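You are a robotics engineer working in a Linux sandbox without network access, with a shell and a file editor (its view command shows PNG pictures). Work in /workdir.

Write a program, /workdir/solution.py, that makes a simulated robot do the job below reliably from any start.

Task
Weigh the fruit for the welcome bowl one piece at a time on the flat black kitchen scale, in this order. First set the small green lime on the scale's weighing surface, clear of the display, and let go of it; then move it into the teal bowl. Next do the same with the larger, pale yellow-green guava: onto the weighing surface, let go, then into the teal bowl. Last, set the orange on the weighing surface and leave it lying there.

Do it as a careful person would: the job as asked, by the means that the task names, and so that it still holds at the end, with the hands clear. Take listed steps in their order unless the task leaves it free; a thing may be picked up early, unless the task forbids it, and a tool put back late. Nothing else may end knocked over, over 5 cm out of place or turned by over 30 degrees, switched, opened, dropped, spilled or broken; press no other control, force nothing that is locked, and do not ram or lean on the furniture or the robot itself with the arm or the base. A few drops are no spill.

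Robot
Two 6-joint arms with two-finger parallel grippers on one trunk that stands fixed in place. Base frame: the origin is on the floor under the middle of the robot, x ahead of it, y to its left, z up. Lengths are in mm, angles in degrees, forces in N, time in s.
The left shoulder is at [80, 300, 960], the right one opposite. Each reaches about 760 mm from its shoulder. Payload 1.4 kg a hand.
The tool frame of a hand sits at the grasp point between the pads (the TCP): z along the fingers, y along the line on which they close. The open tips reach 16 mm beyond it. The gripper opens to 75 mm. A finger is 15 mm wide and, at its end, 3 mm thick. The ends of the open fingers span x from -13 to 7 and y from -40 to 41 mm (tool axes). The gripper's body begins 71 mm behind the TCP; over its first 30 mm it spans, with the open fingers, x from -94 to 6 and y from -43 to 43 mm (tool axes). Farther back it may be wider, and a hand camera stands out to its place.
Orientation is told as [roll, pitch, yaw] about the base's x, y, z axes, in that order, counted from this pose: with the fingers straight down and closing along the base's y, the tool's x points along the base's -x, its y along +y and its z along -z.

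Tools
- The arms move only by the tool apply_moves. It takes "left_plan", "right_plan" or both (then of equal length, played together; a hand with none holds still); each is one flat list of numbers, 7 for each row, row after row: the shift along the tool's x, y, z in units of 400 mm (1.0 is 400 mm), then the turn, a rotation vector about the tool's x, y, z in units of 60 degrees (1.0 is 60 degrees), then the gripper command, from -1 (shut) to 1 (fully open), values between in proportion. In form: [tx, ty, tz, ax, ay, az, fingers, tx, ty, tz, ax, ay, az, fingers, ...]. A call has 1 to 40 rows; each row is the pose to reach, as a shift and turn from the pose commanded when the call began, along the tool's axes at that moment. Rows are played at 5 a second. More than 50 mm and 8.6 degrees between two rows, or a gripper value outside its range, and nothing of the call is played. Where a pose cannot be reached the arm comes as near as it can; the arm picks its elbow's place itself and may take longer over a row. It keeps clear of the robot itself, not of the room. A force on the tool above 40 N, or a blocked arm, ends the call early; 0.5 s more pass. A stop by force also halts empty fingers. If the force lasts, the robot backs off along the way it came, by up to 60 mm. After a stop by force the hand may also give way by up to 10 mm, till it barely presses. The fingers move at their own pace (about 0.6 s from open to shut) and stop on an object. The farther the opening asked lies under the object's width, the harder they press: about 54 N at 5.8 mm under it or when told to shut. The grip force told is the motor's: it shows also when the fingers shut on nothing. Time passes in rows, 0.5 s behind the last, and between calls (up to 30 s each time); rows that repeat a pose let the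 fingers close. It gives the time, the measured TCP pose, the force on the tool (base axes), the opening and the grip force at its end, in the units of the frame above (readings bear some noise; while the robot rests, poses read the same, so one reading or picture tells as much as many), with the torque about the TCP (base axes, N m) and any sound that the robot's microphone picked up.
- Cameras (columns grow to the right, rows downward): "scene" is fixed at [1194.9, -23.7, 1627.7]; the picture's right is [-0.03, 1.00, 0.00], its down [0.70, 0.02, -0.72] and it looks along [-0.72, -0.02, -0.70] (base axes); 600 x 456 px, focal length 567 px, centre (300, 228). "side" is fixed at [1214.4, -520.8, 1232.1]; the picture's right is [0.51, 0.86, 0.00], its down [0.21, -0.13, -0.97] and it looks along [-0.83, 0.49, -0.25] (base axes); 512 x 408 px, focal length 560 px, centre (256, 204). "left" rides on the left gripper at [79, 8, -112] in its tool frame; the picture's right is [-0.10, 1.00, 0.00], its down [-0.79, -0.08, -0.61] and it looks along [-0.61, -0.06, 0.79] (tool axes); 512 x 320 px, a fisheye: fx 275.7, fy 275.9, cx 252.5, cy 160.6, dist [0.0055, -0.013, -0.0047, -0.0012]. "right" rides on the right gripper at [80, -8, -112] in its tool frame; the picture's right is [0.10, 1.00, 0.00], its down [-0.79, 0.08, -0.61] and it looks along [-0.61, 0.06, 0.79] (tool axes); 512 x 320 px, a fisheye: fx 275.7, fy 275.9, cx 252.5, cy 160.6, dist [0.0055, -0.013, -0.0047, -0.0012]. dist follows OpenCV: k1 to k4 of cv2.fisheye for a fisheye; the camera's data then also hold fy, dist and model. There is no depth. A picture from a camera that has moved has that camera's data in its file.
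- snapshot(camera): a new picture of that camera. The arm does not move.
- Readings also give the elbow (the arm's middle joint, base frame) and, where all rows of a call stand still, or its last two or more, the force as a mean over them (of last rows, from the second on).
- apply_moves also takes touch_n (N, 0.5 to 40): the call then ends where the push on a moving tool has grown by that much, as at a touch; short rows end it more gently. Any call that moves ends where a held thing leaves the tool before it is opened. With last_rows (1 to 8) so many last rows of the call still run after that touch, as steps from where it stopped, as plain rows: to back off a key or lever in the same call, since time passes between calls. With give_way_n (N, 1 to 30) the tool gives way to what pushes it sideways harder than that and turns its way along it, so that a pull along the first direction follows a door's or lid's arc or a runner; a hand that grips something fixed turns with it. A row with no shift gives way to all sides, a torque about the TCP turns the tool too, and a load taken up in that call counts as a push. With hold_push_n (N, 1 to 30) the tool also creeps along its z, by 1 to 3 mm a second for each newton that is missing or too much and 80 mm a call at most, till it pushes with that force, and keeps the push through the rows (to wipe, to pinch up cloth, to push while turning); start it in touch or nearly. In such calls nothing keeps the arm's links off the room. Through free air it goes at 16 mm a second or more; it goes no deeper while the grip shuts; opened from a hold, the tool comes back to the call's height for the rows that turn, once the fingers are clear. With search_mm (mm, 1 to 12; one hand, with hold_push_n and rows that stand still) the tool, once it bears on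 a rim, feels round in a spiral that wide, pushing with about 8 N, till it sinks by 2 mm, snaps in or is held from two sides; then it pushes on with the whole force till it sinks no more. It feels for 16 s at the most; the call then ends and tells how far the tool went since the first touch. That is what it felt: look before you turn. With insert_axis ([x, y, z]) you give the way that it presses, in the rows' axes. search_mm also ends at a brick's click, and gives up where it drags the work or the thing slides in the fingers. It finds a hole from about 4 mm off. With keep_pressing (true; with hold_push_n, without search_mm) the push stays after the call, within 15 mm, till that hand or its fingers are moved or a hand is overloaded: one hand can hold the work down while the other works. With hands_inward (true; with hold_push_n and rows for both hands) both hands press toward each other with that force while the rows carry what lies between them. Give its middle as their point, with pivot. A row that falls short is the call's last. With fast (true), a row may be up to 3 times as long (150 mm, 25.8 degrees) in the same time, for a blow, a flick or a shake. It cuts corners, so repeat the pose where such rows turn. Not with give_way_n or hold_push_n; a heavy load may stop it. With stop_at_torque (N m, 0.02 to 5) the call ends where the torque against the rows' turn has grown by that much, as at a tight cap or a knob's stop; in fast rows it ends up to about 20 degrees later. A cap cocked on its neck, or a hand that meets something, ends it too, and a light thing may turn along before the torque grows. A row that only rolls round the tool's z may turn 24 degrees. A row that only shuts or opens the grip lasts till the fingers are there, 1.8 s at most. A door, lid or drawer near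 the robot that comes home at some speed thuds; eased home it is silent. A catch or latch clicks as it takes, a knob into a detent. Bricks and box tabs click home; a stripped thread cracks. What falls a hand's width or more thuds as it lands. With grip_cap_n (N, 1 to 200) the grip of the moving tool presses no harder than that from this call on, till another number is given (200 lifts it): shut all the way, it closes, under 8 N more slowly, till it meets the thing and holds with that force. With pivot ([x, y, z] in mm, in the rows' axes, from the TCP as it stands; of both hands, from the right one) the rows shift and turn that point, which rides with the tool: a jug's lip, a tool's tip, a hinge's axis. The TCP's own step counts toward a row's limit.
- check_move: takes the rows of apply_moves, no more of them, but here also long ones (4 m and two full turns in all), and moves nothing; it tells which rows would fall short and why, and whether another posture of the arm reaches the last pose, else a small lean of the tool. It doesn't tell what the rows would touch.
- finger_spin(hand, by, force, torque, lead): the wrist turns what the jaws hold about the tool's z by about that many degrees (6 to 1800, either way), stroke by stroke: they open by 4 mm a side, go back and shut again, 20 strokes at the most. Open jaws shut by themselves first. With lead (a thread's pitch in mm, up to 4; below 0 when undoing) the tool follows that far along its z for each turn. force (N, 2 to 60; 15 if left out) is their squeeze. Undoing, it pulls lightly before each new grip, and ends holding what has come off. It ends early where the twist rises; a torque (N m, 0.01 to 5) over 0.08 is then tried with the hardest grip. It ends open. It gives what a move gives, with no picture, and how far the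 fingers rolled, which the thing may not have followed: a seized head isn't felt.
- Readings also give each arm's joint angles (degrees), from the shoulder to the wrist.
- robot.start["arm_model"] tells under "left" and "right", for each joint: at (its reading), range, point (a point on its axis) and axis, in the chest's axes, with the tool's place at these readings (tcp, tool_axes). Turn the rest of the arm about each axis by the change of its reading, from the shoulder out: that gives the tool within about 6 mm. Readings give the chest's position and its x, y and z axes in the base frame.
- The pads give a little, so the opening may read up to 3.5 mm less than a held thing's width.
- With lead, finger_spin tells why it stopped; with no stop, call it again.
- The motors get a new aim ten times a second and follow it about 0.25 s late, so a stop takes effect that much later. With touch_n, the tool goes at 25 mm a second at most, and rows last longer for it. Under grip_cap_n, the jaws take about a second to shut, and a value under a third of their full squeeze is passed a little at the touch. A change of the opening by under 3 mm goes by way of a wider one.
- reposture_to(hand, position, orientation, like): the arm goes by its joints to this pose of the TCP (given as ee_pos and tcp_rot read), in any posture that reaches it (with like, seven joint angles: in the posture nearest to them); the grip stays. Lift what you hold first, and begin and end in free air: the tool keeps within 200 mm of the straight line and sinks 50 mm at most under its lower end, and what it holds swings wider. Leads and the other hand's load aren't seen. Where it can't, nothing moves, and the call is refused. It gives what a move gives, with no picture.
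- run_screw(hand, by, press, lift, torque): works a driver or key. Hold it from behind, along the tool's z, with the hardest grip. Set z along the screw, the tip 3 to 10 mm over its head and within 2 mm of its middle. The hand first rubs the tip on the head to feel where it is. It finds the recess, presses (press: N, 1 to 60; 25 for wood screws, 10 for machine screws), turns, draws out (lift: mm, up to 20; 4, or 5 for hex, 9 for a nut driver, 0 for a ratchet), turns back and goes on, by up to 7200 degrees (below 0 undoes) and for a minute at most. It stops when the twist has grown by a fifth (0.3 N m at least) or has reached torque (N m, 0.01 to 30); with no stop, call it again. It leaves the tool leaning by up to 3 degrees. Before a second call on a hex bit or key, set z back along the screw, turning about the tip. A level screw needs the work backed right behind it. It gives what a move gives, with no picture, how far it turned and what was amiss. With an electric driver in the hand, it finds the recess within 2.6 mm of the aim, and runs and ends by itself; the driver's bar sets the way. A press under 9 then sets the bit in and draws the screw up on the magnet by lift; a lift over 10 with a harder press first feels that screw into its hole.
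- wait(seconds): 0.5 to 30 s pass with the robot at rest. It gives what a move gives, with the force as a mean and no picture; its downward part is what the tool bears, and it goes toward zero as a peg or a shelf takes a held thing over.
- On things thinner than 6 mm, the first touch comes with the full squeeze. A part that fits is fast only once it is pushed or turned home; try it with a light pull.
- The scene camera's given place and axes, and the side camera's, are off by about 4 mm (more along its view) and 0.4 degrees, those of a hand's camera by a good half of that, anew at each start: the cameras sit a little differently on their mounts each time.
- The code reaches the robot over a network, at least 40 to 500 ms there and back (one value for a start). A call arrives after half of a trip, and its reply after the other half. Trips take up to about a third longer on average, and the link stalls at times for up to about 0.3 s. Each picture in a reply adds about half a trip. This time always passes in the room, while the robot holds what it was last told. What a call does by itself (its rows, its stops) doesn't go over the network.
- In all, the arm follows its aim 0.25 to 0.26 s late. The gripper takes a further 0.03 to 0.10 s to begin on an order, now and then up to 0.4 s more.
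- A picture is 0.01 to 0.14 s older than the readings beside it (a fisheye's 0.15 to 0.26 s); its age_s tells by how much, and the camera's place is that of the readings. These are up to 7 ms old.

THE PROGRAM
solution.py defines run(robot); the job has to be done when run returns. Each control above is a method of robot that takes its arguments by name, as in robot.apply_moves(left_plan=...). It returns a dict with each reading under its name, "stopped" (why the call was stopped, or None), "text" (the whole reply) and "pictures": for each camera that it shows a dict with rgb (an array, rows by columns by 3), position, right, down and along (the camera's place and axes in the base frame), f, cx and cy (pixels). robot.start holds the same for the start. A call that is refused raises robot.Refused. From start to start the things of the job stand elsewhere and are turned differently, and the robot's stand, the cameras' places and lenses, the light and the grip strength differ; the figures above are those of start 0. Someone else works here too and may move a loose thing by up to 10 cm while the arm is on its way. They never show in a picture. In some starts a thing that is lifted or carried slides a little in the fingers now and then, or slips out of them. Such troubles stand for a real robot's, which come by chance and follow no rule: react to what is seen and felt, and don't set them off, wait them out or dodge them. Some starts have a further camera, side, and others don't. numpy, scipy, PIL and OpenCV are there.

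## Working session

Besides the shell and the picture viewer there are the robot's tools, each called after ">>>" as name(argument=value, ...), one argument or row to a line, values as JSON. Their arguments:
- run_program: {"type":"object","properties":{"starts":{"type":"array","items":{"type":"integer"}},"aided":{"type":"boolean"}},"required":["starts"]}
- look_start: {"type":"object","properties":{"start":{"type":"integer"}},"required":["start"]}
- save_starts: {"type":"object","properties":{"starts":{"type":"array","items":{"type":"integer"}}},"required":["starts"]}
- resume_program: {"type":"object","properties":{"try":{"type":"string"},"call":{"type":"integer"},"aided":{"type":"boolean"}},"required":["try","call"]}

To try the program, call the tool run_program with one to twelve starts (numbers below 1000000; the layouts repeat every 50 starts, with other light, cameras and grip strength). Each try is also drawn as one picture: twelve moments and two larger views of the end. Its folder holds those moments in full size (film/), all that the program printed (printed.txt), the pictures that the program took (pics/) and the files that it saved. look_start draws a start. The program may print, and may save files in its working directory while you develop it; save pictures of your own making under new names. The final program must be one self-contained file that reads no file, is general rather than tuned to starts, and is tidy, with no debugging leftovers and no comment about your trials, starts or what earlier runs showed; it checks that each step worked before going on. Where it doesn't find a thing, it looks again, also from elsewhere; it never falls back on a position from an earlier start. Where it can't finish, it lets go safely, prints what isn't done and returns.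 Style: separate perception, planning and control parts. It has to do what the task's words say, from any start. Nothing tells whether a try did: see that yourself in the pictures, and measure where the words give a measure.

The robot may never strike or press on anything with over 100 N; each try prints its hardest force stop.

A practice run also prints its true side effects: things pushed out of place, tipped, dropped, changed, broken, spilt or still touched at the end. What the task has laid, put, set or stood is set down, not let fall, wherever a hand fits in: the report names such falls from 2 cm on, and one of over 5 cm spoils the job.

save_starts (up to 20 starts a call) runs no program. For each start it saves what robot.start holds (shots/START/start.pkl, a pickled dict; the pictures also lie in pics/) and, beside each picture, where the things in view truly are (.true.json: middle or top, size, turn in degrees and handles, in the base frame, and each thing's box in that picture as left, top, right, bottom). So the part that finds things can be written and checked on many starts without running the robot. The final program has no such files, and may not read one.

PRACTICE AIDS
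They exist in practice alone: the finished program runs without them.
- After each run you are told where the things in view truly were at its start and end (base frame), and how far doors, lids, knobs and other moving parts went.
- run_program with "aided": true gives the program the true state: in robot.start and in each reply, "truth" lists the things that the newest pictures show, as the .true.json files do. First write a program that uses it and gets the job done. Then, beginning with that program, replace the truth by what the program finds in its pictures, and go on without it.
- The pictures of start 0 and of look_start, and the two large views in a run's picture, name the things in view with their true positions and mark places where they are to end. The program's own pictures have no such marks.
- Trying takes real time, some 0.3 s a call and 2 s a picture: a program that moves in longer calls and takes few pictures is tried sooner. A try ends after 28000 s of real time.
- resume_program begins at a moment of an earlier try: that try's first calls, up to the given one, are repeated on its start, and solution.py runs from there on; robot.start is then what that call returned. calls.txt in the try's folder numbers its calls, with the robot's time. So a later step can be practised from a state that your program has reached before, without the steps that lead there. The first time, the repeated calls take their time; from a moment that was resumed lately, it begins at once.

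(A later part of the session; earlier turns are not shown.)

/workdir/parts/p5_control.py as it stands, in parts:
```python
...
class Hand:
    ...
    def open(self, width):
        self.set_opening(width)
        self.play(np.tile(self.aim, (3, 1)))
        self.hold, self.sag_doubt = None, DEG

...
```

>>> run_program(
  starts=[8,10,11,12,13,14,15,16,17,18,19,20],
  aided=true,
)

```text
start 8: the program ran to its end; ended at 238 s after 120 calls; force stops 0; side effects: none; picture: runs/012_start8/film.png
truly, at the start (base frame, mm): lime middle [495.0, 244.0, 893.0], turned -154.0 degrees; kitchen scale pan top [500.0, -28.0, 893.0], turned 180.0 degrees; welcome fruit bowl middle [734.0, -23.0, 906.0], turned -167.0 degrees; guava middle [621.0, -266.0, 904.0], turned 51.0 degrees; orange middle [515.0, -206.0, 909.0], turned 32.0 degrees; kitchen scale tare button middle [445.0, 76.0, 894.0], slid to -0.0 (shut 0.0, open 2.0); body lotion bottle middle [620.0, 230.0, 930.0], turned 75.0 degrees; kitchen scale middle [500.0, -10.0, 884.0], turned 180.0 degrees; rose wine bottle middle [648.0, -472.0, 1036.0], turned 122.0 degrees; gift basket middle [700.0, 410.0, 897.0], turned 94.0 degrees; coffee bag middle [620.0, 620.0, 937.0], turned 75.0 degrees
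truly, at the end (base frame, mm): lime middle [753.0, -52.0, 899.0], turned -168.0 degrees; kitchen scale pan top [500.0, -28.0, 893.0], turned -180.0 degrees; welcome fruit bowl middle [734.0, -23.0, 906.0], turned -166.0 degrees; guava middle [703.0, -56.0, 910.0], turned 81.0 degrees; orange middle [503.0, -26.0, 927.0], turned 52.0 degrees; kitchen scale tare button middle [445.0, 76.0, 894.0], slid to -0.0 (shut 0.0, open 2.0); body lotion bottle middle [620.0, 230.0, 930.0], turned 75.0 degrees; kitchen scale middle [500.0, -10.0, 884.0], turned -180.0 degrees; rose wine bottle middle [648.0, -472.0, 1036.0], turned 122.0 degrees; gift basket middle [700.0, 410.0, 897.0], turned 94.0 degrees; coffee bag middle [620.0, 620.0, 937.0], turned 75.0 degrees
truly, parts that move: kitchen scale tare button slides from 0 (shut) to 2 (open) mm: -0 at the start, -0 to -0 on the way, -0 at the end; bowl drawer slides from 0 (shut) to 425 (open) mm: 0 at the start, 0 to 0 on the way, 0 at the end; gadget top drawer slides from 0 (shut) to 425 (open) mm: 0 at the start, 0 to 0 on the way, 0 at the end; bottle drawer slides from 0 (shut) to 425 (open) mm: 0 at the start, 0 to 0 on the way, 0 at the end
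Done: the lime and the guava are weighed and in the bowl, and the orange lies on the scale.
robot time 237 s, real 703 s, cpu 41 s, calls 120

start 10: the program ran to its end; ended at 297 s after 159 calls; force stops 0; side effects: none; picture: runs/012_start10/film.png
truly, at the start (base frame, mm): lime middle [548.0, 272.0, 893.0], turned 127.0 degrees; kitchen scale pan top [500.0, 34.0, 893.0], turned 180.0 degrees; welcome fruit bowl middle [700.0, 52.0, 906.0], turned -10.0 degrees; guava middle [773.0, -115.0, 904.0], turned 73.0 degrees; orange middle [555.0, -170.0, 909.0], turned -154.0 degrees; kitchen scale tare button middle [445.0, 138.0, 894.0], slid to -0.0 (shut 0.0, open 2.0); kitchen scale middle [500.0, 52.0, 884.0], turned 180.0 degrees; body lotion bottle middle [620.0, 230.0, 930.0], turned 75.0 degrees; rose wine bottle middle [648.0, -472.0, 1036.0], turned 122.0 degrees; gift basket middle [700.0, 472.0, 897.0], turned 94.0 degrees
truly, at the end (base frame, mm): lime middle [717.0, 44.0, 901.0], turned 98.0 degrees; kitchen scale pan top [500.0, 34.0, 893.0], turned -180.0 degrees; welcome fruit bowl middle [700.0, 52.0, 906.0], turned -10.0 degrees; guava middle [677.0, 74.0, 908.0], turned 28.0 degrees; orange middle [499.0, 36.0, 927.0], turned -132.0 degrees; kitchen scale tare button middle [445.0, 138.0, 894.0], slid to -0.0 (shut 0.0, open 2.0); body lotion bottle middle [620.0, 230.0, 930.0], turned 75.0 degrees; kitchen scale middle [500.0, 52.0, 884.0], turned -180.0 degrees; rose wine bottle middle [648.0, -472.0, 1036.0], turned 122.0 degrees; gift basket middle [700.0, 472.0, 897.0], turned 94.0 degrees
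truly, parts that move: kitchen scale tare button slides from 0 (shut) to 2 (open) mm: -0 at the start, -0 to -0 on the way, -0 at the end; bowl drawer slides from 0 (shut) to 425 (open) mm: 0 at the start, 0 to 0 on the way, 0 at the end; gadget top drawer slides from 0 (shut) to 425 (open) mm: 0 at the start, 0 to 0 on the way, 0 at the end; bottle drawer slides from 0 (shut) to 425 (open) mm: 0 at the start, 0 to 0 on the way, 0 at the end
aside at 89 s
roll at 131 s
roll at 152 s
Done: the lime and the guava are weighed and in the bowl, and the orange lies on the scale.
robot time 297 s, real 820 s, cpu 63 s, calls 159

start 11: the program ran to its end; ended at 239 s after 129 calls; force stops 0; side effects: none; picture: runs/012_start11/film.png
truly, at the start (base frame, mm): lime middle [509.0, 246.0, 893.0], turned 107.0 degrees; kitchen scale pan top [527.0, -88.0, 893.0], turned 180.0 degrees; welcome fruit bowl middle [738.0, -16.0, 906.0], turned 1.0 degrees; guava middle [775.0, -332.0, 904.0], turned 135.0 degrees; orange middle [562.0, -345.0, 909.0], turned 2.0 degrees; kitchen scale middle [527.0, -70.0, 884.0], turned 180.0 degrees; kitchen scale tare button middle [472.0, 16.0, 894.0], slid to -0.0 (shut 0.0, open 2.0); body lotion bottle middle [620.0, 130.0, 930.0], turned 75.0 degrees; gift basket middle [727.0, 350.0, 897.0], turned 94.0 degrees; coffee bag middle [647.0, 560.0, 937.0], turned 75.0 degrees
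truly, at the end (base frame, mm): lime middle [759.0, 2.0, 900.0], turned 35.0 degrees; kitchen scale pan top [527.0, -88.0, 893.0], turned -180.0 degrees; welcome fruit bowl middle [737.0, -16.0, 906.0], turned 0.0 degrees; guava middle [749.0, -52.0, 908.0], turned -102.0 degrees; orange middle [530.0, -86.0, 927.0], turned 31.0 degrees; kitchen scale middle [527.0, -70.0, 884.0], turned -180.0 degrees; kitchen scale tare button middle [472.0, 16.0, 894.0], slid to -0.0 (shut 0.0, open 2.0); body lotion bottle middle [620.0, 130.0, 930.0], turned 75.0 degrees; coffee bag middle [647.0, 560.0, 937.0], turned 75.0 degrees; rose wine bottle middle [648.0, -572.0, 1036.0], turned 122.0 degrees; gift basket middle [727.0, 350.0, 897.0], turned 94.0 degrees
truly, parts that move: kitchen scale tare button slides from 0 (shut) to 2 (open) mm: -0 at the start, -0 to -0 on the way, -0 at the end; bowl drawer slides from 0 (shut) to 425 (open) mm: 0 at the start, 0 to 0 on the way, 0 at the end; gadget top drawer slides from 0 (shut) to 425 (open) mm: 0 at the start, 0 to 0 on the way, 0 at the end; bottle drawer slides from 0 (shut) to 425 (open) mm: 0 at the start, 0 to 0 on the way, 0 at the end
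roll at 96 s
Done: the lime and the guava are weighed and in the bowl, and the orange lies on the scale.
robot time 238 s, real 659 s, cpu 45 s, calls 129

start 12: the program ran to its end; ended at 214 s after 118 calls; force stops 0; side effects: none; picture: runs/012_start12/film.png
truly, at the start (base frame, mm): lime middle [541.0, 283.0, 893.0], turned 31.0 degrees; kitchen scale pan top [539.0, 12.0, 893.0], turned 180.0 degrees; welcome fruit bowl middle [739.0, 30.0, 906.0], turned -10.0 degrees; guava middle [746.0, -272.0, 904.0], turned 46.0 degrees; orange middle [590.0, -152.0, 909.0], turned -28.0 degrees; kitchen scale tare button middle [484.0, 116.0, 894.0], slid to -0.0 (shut 0.0, open 2.0); body lotion bottle middle [620.0, 230.0, 930.0], turned 75.0 degrees; kitchen scale middle [539.0, 30.0, 884.0], turned 180.0 degrees; rose wine bottle middle [648.0, -472.0, 1036.0], turned 122.0 degrees
truly, at the end (base frame, mm): lime middle [770.0, 28.0, 902.0], turned 128.0 degrees; kitchen scale pan top [539.0, 12.0, 893.0], turned -180.0 degrees; welcome fruit bowl middle [739.0, 30.0, 906.0], turned -10.0 degrees; guava middle [716.0, -4.0, 908.0], turned 98.0 degrees; orange middle [544.0, 15.0, 927.0], turned -11.0 degrees; kitchen scale tare button middle [484.0, 116.0, 894.0], slid to -0.0 (shut 0.0, open 2.0); body lotion bottle middle [620.0, 230.0, 930.0], turned 75.0 degrees; kitchen scale middle [539.0, 30.0, 884.0], turned -180.0 degrees; rose wine bottle middle [648.0, -472.0, 1036.0], turned 122.0 degrees
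truly, parts that move: kitchen scale tare button slides from 0 (shut) to 2 (open) mm: -0 at the start, -0 to -0 on the way, -0 at the end; bowl drawer slides from 0 (shut) to 425 (open) mm: 0 at the start, 0 to 0 on the way, 0 at the end; gadget top drawer slides from 0 (shut) to 425 (open) mm: 0 at the start, 0 to 0 on the way, 0 at the end
Done: the lime and the guava are weighed and in the bowl, and the orange lies on the scale.
robot time 214 s, real 629 s, cpu 41 s, calls 118

start 13: the program ran to its end; ended at 246 s after 121 calls; force stops 0; side effects: none; picture: runs/012_start13/film.png
truly, at the start (base frame, mm): lime middle [439.0, 228.0, 893.0], turned 113.0 degrees; kitchen scale pan top [500.0, -82.0, 893.0], turned 180.0 degrees; welcome fruit bowl middle [742.0, -43.0, 906.0], turned -60.0 degrees; guava middle [717.0, -286.0, 904.0], turned 114.0 degrees; orange middle [537.0, -268.0, 909.0], turned 76.0 degrees; kitchen scale middle [500.0, -64.0, 884.0], turned 180.0 degrees; kitchen scale tare button middle [445.0, 22.0, 894.0], slid to -0.0 (shut 0.0, open 2.0); body lotion bottle middle [620.0, 180.0, 930.0], turned 75.0 degrees; gift basket middle [700.0, 356.0, 897.0], turned 94.0 degrees; coffee bag middle [620.0, 566.0, 937.0], turned 75.0 degrees; rose wine bottle middle [648.0, -522.0, 1036.0], turned 122.0 degrees
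truly, at the end (base frame, mm): lime middle [772.0, -63.0, 903.0], turned 67.0 degrees; kitchen scale pan top [500.0, -82.0, 893.0], turned -180.0 degrees; welcome fruit bowl middle [742.0, -43.0, 906.0], turned -60.0 degrees; guava middle [725.0, -84.0, 910.0], turned 156.0 degrees; orange middle [504.0, -82.0, 927.0], turned 99.0 degrees; kitchen scale middle [500.0, -64.0, 884.0], turned -180.0 degrees; kitchen scale tare button middle [445.0, 22.0, 894.0], slid to -0.0 (shut 0.0, open 2.0); body lotion bottle middle [620.0, 180.0, 930.0], turned 75.0 degrees; rose wine bottle middle [648.0, -522.0, 1036.0], turned 122.0 degrees; gift basket middle [700.0, 356.0, 897.0], turned 94.0 degrees; coffee bag middle [620.0, 566.0, 937.0], turned 75.0 degrees
truly, parts that move: kitchen scale tare button slides from 0 (shut) to 2 (open) mm: -0 at the start, -0 to -0 on the way, -0 at the end; bowl drawer slides from 0 (shut) to 425 (open) mm: 0 at the start, 0 to 0 on the way, 0 at the end; gadget top drawer slides from 0 (shut) to 425 (open) mm: 0 at the start, 0 to 0 on the way, 0 at the end; bottle drawer slides from 0 (shut) to 425 (open) mm: 0 at the start, 0 to 0 on the way, 0 at the end
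Done: the lime and the guava are weighed and in the bowl, and the orange lies on the scale.
robot time 244 s, real 679 s, cpu 49 s, calls 121

start 14: the program ran to its end; ended at 267 s after 120 calls; force stops 0; side effects: none; picture: runs/012_start14/film.png
truly, at the start (base frame, mm): lime middle [526.0, 174.0, 893.0], turned -73.0 degrees; kitchen scale pan top [500.0, -17.0, 893.0], turned 180.0 degrees; welcome fruit bowl middle [747.0, 46.0, 906.0], turned 86.0 degrees; guava middle [653.0, -278.0, 904.0], turned -22.0 degrees; orange middle [480.0, -229.0, 909.0], turned 93.0 degrees; kitchen scale tare button middle [445.0, 87.0, 894.0], slid to -0.0 (shut 0.0, open 2.0); body lotion bottle middle [620.0, 230.0, 930.0], turned 75.0 degrees; kitchen scale middle [500.0, 1.0, 884.0], turned 180.0 degrees; rose wine bottle middle [648.0, -472.0, 1036.0], turned 122.0 degrees; gift basket middle [700.0, 421.0, 897.0], turned 94.0 degrees
truly, at the end (base frame, mm): lime middle [752.0, 61.0, 899.0], turned -94.0 degrees; kitchen scale pan top [500.0, -17.0, 893.0], turned -180.0 degrees; welcome fruit bowl middle [746.0, 46.0, 906.0], turned 86.0 degrees; guava middle [704.0, 54.0, 910.0], turned 21.0 degrees; orange middle [501.0, -17.0, 927.0], turned 115.0 degrees; kitchen scale tare button middle [445.0, 87.0, 894.0], slid to -0.0 (shut 0.0, open 2.0); body lotion bottle middle [620.0, 230.0, 930.0], turned 75.0 degrees; kitchen scale middle [500.0, 1.0, 884.0], turned -180.0 degrees; rose wine bottle middle [648.0, -472.0, 1036.0], turned 122.0 degrees; gift basket middle [700.0, 421.0, 897.0], turned 94.0 degrees
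truly, parts that move: kitchen scale tare button slides from 0 (shut) to 2 (open) mm: -0 at the start, -0 to -0 on the way, -0 at the end; gadget top drawer slides from 0 (shut) to 425 (open) mm: 0 at the start, 0 to 0 on the way, 0 at the end; bowl drawer slides from 0 (shut) to 425 (open) mm: 0 at the start, 0 to 0 on the way, 0 at the end; bottle drawer slides from 0 (shut) to 425 (open) mm: 0 at the start, 0 to 0 on the way, 0 at the end
Done: the lime and the guava are weighed and in the bowl, and the orange lies on the scale.
robot time 265 s, real 763 s, cpu 41 s, calls 120

start 15: the program ran to its end; ended at 229 s after 126 calls; force stops 0; side effects: none; picture: runs/012_start15/film.png
truly, at the start (base frame, mm): lime middle [505.0, 267.0, 893.0], turned 39.0 degrees; kitchen scale pan top [500.0, -56.0, 893.0], turned 180.0 degrees; welcome fruit bowl middle [747.0, -80.0, 906.0], turned 158.0 degrees; guava middle [670.0, -259.0, 904.0], turned -170.0 degrees; orange middle [554.0, -276.0, 909.0], turned -115.0 degrees; kitchen scale tare button middle [445.0, 48.0, 894.0], slid to -0.0 (shut 0.0, open 2.0); kitchen scale middle [500.0, -38.0, 884.0], turned 180.0 degrees; body lotion bottle middle [620.0, 130.0, 930.0], turned 75.0 degrees; gift basket middle [700.0, 382.0, 897.0], turned 94.0 degrees; coffee bag middle [620.0, 592.0, 937.0], turned 75.0 degrees; bowl drawer middle [665.0, 412.0, 640.0], slid to 0.0 (shut 0.0, open 425.0)
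truly, at the end (base frame, mm): lime middle [749.0, -61.0, 900.0], turned -61.0 degrees; kitchen scale pan top [500.0, -56.0, 893.0], turned -180.0 degrees; welcome fruit bowl middle [746.0, -80.0, 906.0], turned 158.0 degrees; guava middle [705.0, -88.0, 910.0], turned -130.0 degrees; orange middle [500.0, -54.0, 927.0], turned -90.0 degrees; kitchen scale tare button middle [445.0, 48.0, 894.0], slid to -0.0 (shut 0.0, open 2.0); kitchen scale middle [500.0, -38.0, 884.0], turned -180.0 degrees; body lotion bottle middle [620.0, 130.0, 930.0], turned 75.0 degrees; gift basket middle [700.0, 382.0, 897.0], turned 94.0 degrees; rose wine bottle middle [648.0, -572.0, 1036.0], turned 122.0 degrees; coffee bag middle [620.0, 592.0, 937.0], turned 75.0 degrees
truly, parts that move: kitchen scale tare button slides from 0 (shut) to 2 (open) mm: -0 at the start, -0 to -0 on the way, -0 at the end; bowl drawer slides from 0 (shut) to 425 (open) mm: 0 at the start, 0 to 0 on the way, 0 at the end; gadget top drawer slides from 0 (shut) to 425 (open) mm: 0 at the start, 0 to 0 on the way, 0 at the end; bottle drawer slides from 0 (shut) to 425 (open) mm: 0 at the start, 0 to 0 on the way, 0 at the end
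Done: the lime and the guava are weighed and in the bowl, and the orange lies on the scale.
robot time 228 s, real 614 s, cpu 42 s, calls 126

start 16: the program ran to its end; ended at 252 s after 118 calls; force stops 0; side effects: none; picture: runs/012_start16/film.png
truly, at the start (base frame, mm): lime middle [592.0, 298.0, 893.0], turned -35.0 degrees; kitchen scale pan top [500.0, 57.0, 893.0], turned -180.0 degrees; welcome fruit bowl middle [700.0, 75.0, 906.0], turned -10.0 degrees; guava middle [685.0, -156.0, 904.0], turned -16.0 degrees; orange middle [538.0, -155.0, 909.0], turned 91.0 degrees; kitchen scale tare button middle [445.0, 161.0, 894.0], slid to -0.0 (shut 0.0, open 2.0); kitchen scale middle [500.0, 75.0, 884.0], turned -180.0 degrees; body lotion bottle middle [620.0, 230.0, 930.0], turned 75.0 degrees; rose wine bottle middle [648.0, -472.0, 1036.0], turned 122.0 degrees; gift basket middle [700.0, 495.0, 897.0], turned 94.0 degrees
truly, at the end (base frame, mm): lime middle [699.0, 95.0, 899.0], turned -36.0 degrees; kitchen scale pan top [500.0, 57.0, 893.0], turned -180.0 degrees; welcome fruit bowl middle [700.0, 75.0, 906.0], turned -10.0 degrees; guava middle [704.0, 46.0, 910.0], turned -4.0 degrees; orange middle [502.0, 59.0, 927.0], turned 112.0 degrees; kitchen scale tare button middle [445.0, 161.0, 894.0], slid to -0.0 (shut 0.0, open 2.0); kitchen scale middle [500.0, 75.0, 884.0], turned -180.0 degrees; body lotion bottle middle [620.0, 230.0, 930.0], turned 75.0 degrees; rose wine bottle middle [648.0, -472.0, 1036.0], turned 122.0 degrees; gift basket middle [700.0, 495.0, 897.0], turned 94.0 degrees
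truly, parts that move: kitchen scale tare button slides from 0 (shut) to 2 (open) mm: -0 at the start, -0 to -0 on the way, -0 at the end; bowl drawer slides from 0 (shut) to 425 (open) mm: 0 at the start, 0 to 0 on the way, 0 at the end; gadget top drawer slides from 0 (shut) to 425 (open) mm: 0 at the start, 0 to 0 on the way, 0 at the end
Done: the lime and the guava are weighed and in the bowl, and the orange lies on the scale.
robot time 250 s, real 737 s, cpu 46 s, calls 118

start 17: the program ran to its end; ended at 250 s after 125 calls; force stops 0; side effects: none; picture: runs/012_start17/film.png
truly, at the start (base frame, mm): lime middle [519.0, 235.0, 893.0], turned -51.0 degrees; kitchen scale pan top [500.0, -36.0, 893.0], turned 180.0 degrees; welcome fruit bowl middle [730.0, -27.0, 906.0], turned 96.0 degrees; guava middle [555.0, -196.0, 904.0], turned -78.0 degrees; orange middle [445.0, -243.0, 909.0], turned -46.0 degrees; kitchen scale tare button middle [445.0, 68.0, 894.0], slid to -0.0 (shut 0.0, open 2.0); body lotion bottle middle [620.0, 230.0, 930.0], turned 75.0 degrees; kitchen scale middle [500.0, -18.0, 884.0], turned 180.0 degrees; rose wine bottle middle [648.0, -472.0, 1036.0], turned 122.0 degrees; gift basket middle [700.0, 402.0, 897.0], turned 94.0 degrees; coffee bag middle [620.0, 612.0, 937.0], turned 75.0 degrees
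truly, at the end (base frame, mm): lime middle [713.0, 7.0, 902.0], turned 129.0 degrees; kitchen scale pan top [500.0, -36.0, 893.0], turned -180.0 degrees; welcome fruit bowl middle [730.0, -27.0, 906.0], turned 97.0 degrees; guava middle [689.0, -35.0, 910.0], turned -97.0 degrees; orange middle [504.0, -42.0, 927.0], turned -23.0 degrees; kitchen scale tare button middle [445.0, 68.0, 894.0], slid to -0.0 (shut 0.0, open 2.0); body lotion bottle middle [620.0, 230.0, 930.0], turned 75.0 degrees; kitchen scale middle [500.0, -18.0, 884.0], turned -180.0 degrees; rose wine bottle middle [648.0, -472.0, 1036.0], turned 122.0 degrees; gift basket middle [700.0, 402.0, 897.0], turned 94.0 degrees; coffee bag middle [620.0, 612.0, 937.0], turned 75.0 degrees
truly, parts that move: kitchen scale tare button slides from 0 (shut) to 2 (open) mm: -0 at the start, -0 to -0 on the way, -0 at the end; bowl drawer slides from 0 (shut) to 425 (open) mm: 0 at the start, 0 to 0 on the way, 0 at the end; gadget top drawer slides from 0 (shut) to 425 (open) mm: 0 at the start, 0 to 0 on the way, 0 at the end; bottle drawer slides from 0 (shut) to 425 (open) mm: 0 at the start, 0 to 0 on the way, 0 at the end
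Done: the lime and the guava are weighed and in the bowl, and the orange lies on the scale.
robot time 249 s, real 659 s, cpu 48 s, calls 125

start 18: the program ran to its end; ended at 228 s after 118 calls; force stops 0; side effects: none; picture: runs/012_start18/film.png
truly, at the start (base frame, mm): lime middle [430.0, 98.0, 893.0], turned -63.0 degrees; kitchen scale pan top [500.0, -123.0, 893.0], turned 180.0 degrees; welcome fruit bowl middle [739.0, -87.0, 906.0], turned 71.0 degrees; guava middle [672.0, -322.0, 904.0], turned -29.0 degrees; orange middle [502.0, -372.0, 909.0], turned -112.0 degrees; kitchen scale middle [500.0, -105.0, 884.0], turned 180.0 degrees; kitchen scale tare button middle [445.0, -19.0, 894.0], slid to -0.0 (shut 0.0, open 2.0); body lotion bottle middle [620.0, 130.0, 930.0], turned 75.0 degrees; coffee bag middle [620.0, 525.0, 937.0], turned 75.0 degrees; gift basket middle [700.0, 315.0, 897.0], turned 94.0 degrees; bowl drawer middle [665.0, 412.0, 640.0], slid to 0.0 (shut 0.0, open 425.0)
truly, at the end (base frame, mm): lime middle [771.0, -115.0, 900.0], turned -93.0 degrees; kitchen scale pan top [500.0, -123.0, 893.0], turned -180.0 degrees; welcome fruit bowl middle [739.0, -87.0, 906.0], turned 71.0 degrees; guava middle [724.0, -122.0, 910.0], turned 10.0 degrees; orange middle [501.0, -124.0, 927.0], turned -81.0 degrees; kitchen scale middle [500.0, -105.0, 884.0], turned -180.0 degrees; kitchen scale tare button middle [445.0, -19.0, 894.0], slid to -0.0 (shut 0.0, open 2.0); body lotion bottle middle [620.0, 130.0, 930.0], turned 75.0 degrees; coffee bag middle [620.0, 525.0, 937.0], turned 75.0 degrees; gift basket middle [700.0, 315.0, 897.0], turned 94.0 degrees; rose wine bottle middle [648.0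, -572.0, 1036.0], turned 122.0 degrees
truly, parts that move: kitchen scale tare button slides from 0 (shut) to 2 (open) mm: -0 at the start, -0 to -0 on the way, -0 at the end; bowl drawer slides from 0 (shut) to 425 (open) mm: 0 at the start, 0 to 0 on the way, 0 at the end; gadget top drawer slides from 0 (shut) to 425 (open) mm: 0 at the start, 0 to 0 on the way, 0 at the end; bottle drawer slides from 0 (shut) to 425 (open) mm: 0 at the start, 0 to 0 on the way, 0 at the end
Done: the lime and the guava are weighed and in the bowl, and the orange lies on the scale.
robot time 226 s, real 679 s, cpu 37 s, calls 118

start 19: the program ran to its end; ended at 212 s after 119 calls; force stops 0; side effects: none; picture: runs/012_start19/film.png
truly, at the start (base frame, mm): lime middle [459.0, 310.0, 893.0], turned -127.0 degrees; kitchen scale pan top [500.0, -10.0, 893.0], turned 180.0 degrees; welcome fruit bowl middle [700.0, 8.0, 906.0], turned -10.0 degrees; guava middle [653.0, -201.0, 904.0], turned 87.0 degrees; orange middle [547.0, -281.0, 909.0], turned -151.0 degrees; kitchen scale tare button middle [445.0, 94.0, 894.0], slid to -0.0 (shut 0.0, open 2.0); body lotion bottle middle [620.0, 180.0, 930.0], turned 75.0 degrees; kitchen scale middle [500.0, 8.0, 884.0], turned 180.0 degrees; gift basket middle [700.0, 428.0, 897.0], turned 94.0 degrees; rose wine bottle middle [648.0, -522.0, 1036.0], turned 122.0 degrees
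truly, at the end (base frame, mm): lime middle [730.0, -7.0, 899.0], turned -146.0 degrees; kitchen scale pan top [500.0, -10.0, 893.0], turned -180.0 degrees; welcome fruit bowl middle [700.0, 8.0, 906.0], turned -10.0 degrees; guava middle [688.0, -32.0, 911.0], turned 110.0 degrees; orange middle [503.0, -9.0, 927.0], turned -119.0 degrees; kitchen scale tare button middle [445.0, 94.0, 894.0], slid to -0.0 (shut 0.0, open 2.0); body lotion bottle middle [620.0, 180.0, 930.0], turned 75.0 degrees; kitchen scale middle [500.0, 8.0, 884.0], turned -180.0 degrees; rose wine bottle middle [648.0, -522.0, 1036.0], turned 122.0 degrees; gift basket middle [700.0, 428.0, 897.0], turned 94.0 degrees
truly, parts that move: kitchen scale tare button slides from 0 (shut) to 2 (open) mm: -0 at the start, -0 to -0 on the way, -0 at the end; bowl drawer slides from 0 (shut) to 425 (open) mm: 0 at the start, 0 to 0 on the way, 0 at the end; gadget top drawer slides from 0 (shut) to 425 (open) mm: 0 at the start, 0 to 0 on the way, 0 at the end; bottle drawer slides from 0 (shut) to 425 (open) mm: 0 at the start, 0 to 0 on the way, 0 at the end
Done: the lime and the guava are weighed and in the bowl, and the orange lies on the scale.
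robot time 211 s, real 625 s, cpu 43 s, calls 119

start 20: the program ran to its end; ended at 238 s after 120 calls; force stops 0; side effects: none; picture: runs/012_start20/film.png
truly, at the start (base frame, mm): lime middle [514.0, 223.0, 893.0], turned 37.0 degrees; kitchen scale pan top [500.0, -74.0, 893.0], turned 180.0 degrees; welcome fruit bowl middle [729.0, -8.0, 906.0], turned 13.0 degrees; guava middle [681.0, -239.0, 904.0], turned -162.0 degrees; orange middle [436.0, -302.0, 909.0], turned -87.0 degrees; kitchen scale tare button middle [445.0, 30.0, 894.0], slid to -0.0 (shut 0.0, open 2.0); kitchen scale middle [500.0, -56.0, 884.0], turned 180.0 degrees; body lotion bottle middle [620.0, 180.0, 930.0], turned 75.0 degrees; gift basket middle [700.0, 364.0, 897.0], turned 94.0 degrees; coffee bag middle [620.0, 574.0, 937.0], turned 75.0 degrees; rose wine bottle middle [648.0, -522.0, 1036.0], turned 122.0 degrees
truly, at the end (base frame, mm): lime middle [758.0, 18.0, 900.0], turned 105.0 degrees; kitchen scale pan top [500.0, -74.0, 893.0], turned -180.0 degrees; welcome fruit bowl middle [729.0, -8.0, 906.0], turned 13.0 degrees; guava middle [698.0, -18.0, 910.0], turned -142.0 degrees; orange middle [504.0, -73.0, 927.0], turned -62.0 degrees; kitchen scale tare button middle [445.0, 30.0, 894.0], slid to -0.0 (shut 0.0, open 2.0); kitchen scale middle [500.0, -56.0, 884.0], turned -180.0 degrees; body lotion bottle middle [620.0, 180.0, 930.0], turned 75.0 degrees; rose wine bottle middle [648.0, -522.0, 1036.0], turned 122.0 degrees; gift basket middle [700.0, 364.0, 897.0], turned 94.0 degrees; coffee bag middle [620.0, 574.0, 937.0], turned 75.0 degrees
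truly, parts that move: kitchen scale tare button slides from 0 (shut) to 2 (open) mm: -0 at the start, -0 to -0 on the way, -0 at the end; bowl drawer slides from 0 (shut) to 425 (open) mm: 0 at the start, 0 to 0 on the way, 0 at the end; gadget top drawer slides from 0 (shut) to 425 (open) mm: 0 at the start, 0 to 0 on the way, 0 at the end; bottle drawer slides from 0 (shut) to 425 (open) mm: 0 at the start, 0 to 0 on the way, 0 at the end
Done: the lime and the guava are weighed and in the bowl, and the orange lies on the scale.
robot time 237 s, real 675 s, cpu 46 s, calls 120
```

```bash
cd /workdir && cat > scan.py <<'P'
import sys,glob,pickle,re,numpy as np
np.set_printoptions(suppress=True,precision=1,linewidth=200)
for d in sorted(sum((glob.glob(f'runs/{a}*') for a in sys.argv[1:]),[])):
    T=pickle.load(open(d+'/trace.pkl','rb'));last={};ev=[];held_since=set()
    for n,cam,pic,b,holds,truth in T['looks']:
        held={h['name'] for h in holds.values() if h};held_since|=held
        for k,o in truth.items():
            if 'centre' in o and k not in held:
                p=np.array(o['centre'])
                if k in last and np.linalg.norm(p-last[k])>6 and k not in held_since: ev.append('#%d %s %s'%(n,k[-6:],(p-last[k]).astype(int).tolist()))
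                last[k]=p;held_since.discard(k)
    errs={}
    for l in open(d+'/log.txt'):
        if ' look ' in l and float(l.split()[0])>22:
            for k,v in re.findall(r'(\w+)\*\[([^\]]*)\]',l):
                e=np.abs([int(x) for x in v.split(',')]).max()
                if e<200: errs[k]=max(errs.get(k,0),e)
    w=[];prev=None
    for n,side,aims,q,hold,F,width,gf in T['moves']:
        if hold and prev and prev[0]==hold and abs(width-prev[1])>0.8 and width<prev[1]+4: w.append('#%d %s %.1f>%.1f'%(n,hold,prev[1],width))
        prev=(hold,width) if hold else None
    print(d[5:],'side' in T['start']['pictures'],' '.join('%s%d'%(k[:2],v) for k,v in errs.items()),'|',' '.join(ev).replace(', ',','),'|',' '.join(w))
P
python scan.py 011 012
```

```text
011_start2 True sc5 bo7 gu11 or6 li6 bo7 | #54 bottle [42,-80,0] #56 te bar [48,-40,0] #76 bottle [-42,80,0] #96 bottle [42,-80,0] #96 te bar [-69,64,8] #118 bottle [-42,80,0] | 
011_start22 True sc5 bo11 gu7 or5 bo5 li5 | #60 te bar [20,-14,8] #65 guava [-2,-16,0] #65 te bar [-20,14,-8] #65 bottle [42,-80,0] #69 te bar [20,-14,8] #76 guava [-8,4,0] #76 te bar [-20,14,-8] #80 te bar [20,-14,8] #82 bottle [-42,80,0] #87 guava [-26,-1,-2] #87 te bar [-20,14,-8] #87 bottle [42,-80,0] #91 te bar [20,-14,8] #93 te bar [-20,14,-8] #98 guava [-21,0,1] #102 te bar [-48,40,0] #139 lime [5,7,0] #142 te bar [-21,24,8] #162 bottle [-42,80,0] | 
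011_start27 True sc9 bo12 li8 gu9 bo8 or9 | #55 bottle [42,-80,0] #55 te bar [43,-46,0] #57 te bar [48,-40,0] #67 te bar [-91,86,0] #78 te bar [111,-100,8] #88 guava [-16,1,0] #99 guava [-21,2,-2] #110 guava [-19,2,1] #114 te bar [-20,14,-8] #117 te bar [20,-14,8] #143 bottle [-42,80,0] #150 lime [7,-2,0] #153 bottle [42,-80,0] #157 te bar [-111,100,-8] #175 bottle [-42,80,0] | 
011_start3 True sc6 bo7 gu7 or6 bo6 li6 | #54 bottle [42,-80,0] #57 te bar [29,-24,-8] #78 bottle [-42,80,0] #93 lime [8,-1,0] #97 bottle [42,-80,0] #97 te bar [-140,124,0] #99 te bar [22,-22,8] #121 bottle [-42,80,0] | #112 orange 68.9>67.9
011_start4 True sc7 bo26 gu8 or7 bo6 li8 | #59 bottle [42,-80,0] #67 guava [-15,-4,0] #95 bottle [-42,80,0] #112 lime [14,-11,0] #120 bottle [42,-80,0] #139 bottle [-42,80,0] | 
011_start5 True sc3 bo2 li3 bo2 gu4 or3 | #55 bottle [42,-80,0] #58 te bar [20,-14,8] #94 lime [22,7,0] #121 bottle [-42,80,0] | 
011_start7 True sc4 li7 gu17 bo4 bo6 or5 | #79 bottle [42,-80,0] #86 guava [-16,1,0] #97 guava [-21,1,-2] #108 guava [-19,1,1] #120 guava [19,-1,-1] #133 guava [-20,1,1] #162 bottle [-42,80,0] #179 lime [10,-1,0] | 
011_start9 True sc1 bo1 li5 gu7 bo1 or2 | #55 bottle [42,-80,0] #62 guava [-15,-3,0] #73 guava [-21,-3,-2] #77 te bar [-29,24,8] #99 bottle [-42,80,0] #114 lime [-6,-3,-1] #121 bottle [42,-80,0] #144 bottle [-42,80,0] | 
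012_start10 True sc4 bo4 bo3 li5 or3 gu5 | #54 bottle [42,-80,0] #62 te bar [22,-22,8] #73 bottle [-42,80,0] #80 guava [-15,-3,0] #80 bottle [42,-80,0] #86 bottle [-42,80,0] #91 guava [-21,-3,-2] #91 bottle [42,-80,0] #117 bottle [-42,80,0] #132 lime [32,-23,0] #136 bottle [42,-80,0] #139 te bar [-22,22,-8] #158 bottle [-42,80,0] | 
012_start11 True sc6 bo5 li10 gu8 bo4 or5 | #56 bottle [42,-80,0] #58 te bar [-29,24,8] #63 guava [-15,5,0] #67 te bar [-20,14,-8] #70 te bar [20,-14,8] #106 te bar [-111,100,-8] #109 te bar [22,-22,8] #128 bottle [-42,80,0] | 
012_start12 True sc6 bo5 li6 gu6 bo4 or6 | #54 bottle [42,-80,0] #56 te bar [29,-24,-8] #75 bottle [-42,80,0] #90 lime [16,-2,0] #94 bottle [42,-80,0] #94 te bar [-140,124,0] #97 te bar [22,-22,8] #117 bottle [-42,80,0] | 
012_start13 True sc12 bo9 gu10 or9 bo10 li12 | #57 bottle [42,-80,0] #87 bottle [-42,80,0] #87 te bar [-91,86,0] #94 lime [24,15,1] #98 bottle [42,-80,0] #120 bottle [-42,80,0] | 
012_start14 True sc3 bo13 gu9 or2 bo4 li8 | #54 bottle [42,-80,0] #56 te bar [48,-40,0] #75 bottle [-42,80,0] #96 bottle [42,-80,0] #119 bottle [-42,80,0] | #65 guava 55.0>52.4
012_start15 True sc5 bo8 gu8 or6 li5 bo3 | #58 bottle [42,-80,0] #104 te bar [-22,22,-8] #125 bottle [-42,80,0] | 
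012_start16 True sc10 bo4 gu13 or4 bo4 li7 | #53 bottle [42,-80,0] #55 te bar [-21,24,8] #74 bottle [-42,80,0] #89 lime [-4,13,0] #93 bottle [42,-80,0] #117 bottle [-42,80,0] | 
012_start17 True sc13 bo8 gu6 or5 bo8 li20 | #59 bottle [42,-80,0] #59 te bar [-22,22,-8] #61 te bar [22,-22,8] #89 bottle [-42,80,0] #97 lime [16,11,0] #100 bottle [42,-80,0] #112 bottle [-42,80,0] | 
012_start18 True sc4 bo2 or3 bo2 li4 gu3 | #54 bottle [42,-80,0] #54 te bar [43,-46,0] #91 bottle [-42,80,0] #91 te bar [-43,46,0] #94 bottle [42,-80,0] #117 bottle [-42,80,0] | 
012_start19 True sc12 bo2 li5 gu4 bo2 or2 | #55 bottle [42,-80,0] #94 te bar [-22,22,-8] #97 te bar [22,-22,8] #118 bottle [-42,80,0] | 
012_start20 True sc5 bo7 gu6 or6 bo5 li10 | #57 bottle [42,-80,0] #93 lime [14,8,0] #119 bottle [-42,80,0] | 
012_start8 True sc7 bo7 or7 bo5 li8 gu7 | #55 bottle [42,-80,0] #55 te bar [21,-24,-8] #84 bottle [-42,80,0] #84 te bar [-43,46,0] #92 lime [9,0,0] #97 bottle [42,-80,0] #119 bottle [-42,80,0] | 
```

```bash
cd /workdir && python - <<'P'
import glob,pickle
print([(int(f.split('/')[1]),'side' in pickle.load(open(f,'rb'))['pictures']) for f in sorted(glob.glob('shots/*/start.pkl'),key=lambda f:int(f.split('/')[1]))])
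T=pickle.load(open('runs/012_start8/trace.pkl','rb'));seen={}
for l in T['looks']:
    for k,o in l[5].items():
        if 'centre' in o: seen.setdefault(k,set()).add(tuple(int(x) for x in o['centre']))
for k,v in seen.items():
    if k not in('lime','guava','orange') and any(300<p[0]<1100 and abs(p[1])<800 and p[2]>860 for p in v): print(k,list(v)[:4])
P
```

```text
[(0, True), (1, True), (2, True), (3, True), (4, True), (5, True), (6, True), (7, True), (8, True), (9, True), (10, True), (11, True), (12, True), (13, True), (14, True), (15, True), (16, True), (17, True), (18, True), (19, True), (20, True), (21, True), (22, True), (23, True), (24, True), (25, True), (26, True), (27, True), (28, True), (29, True), (30, True), (31, True), (32, True), (33, True), (34, True)]
welcome fruit bowl [(734, -23, 906)]
kitchen scale [(500, -10, 884)]
kitchen scale tare button [(445, 76, 894)]
body lotion bottle [(620, 230, 930)]
rose wine bottle [(648, -472, 1036), (690, -552, 1036)]
gift basket [(700, 410, 897)]
coffee bag [(620, 620, 937)]
wrapped aloe gift soap [(795, 230, 885)]
chocolate bar [(921, -475, 879), (878, -429, 879), (900, -451, 887)]
welcome basket [(550, -702, 905)]
```

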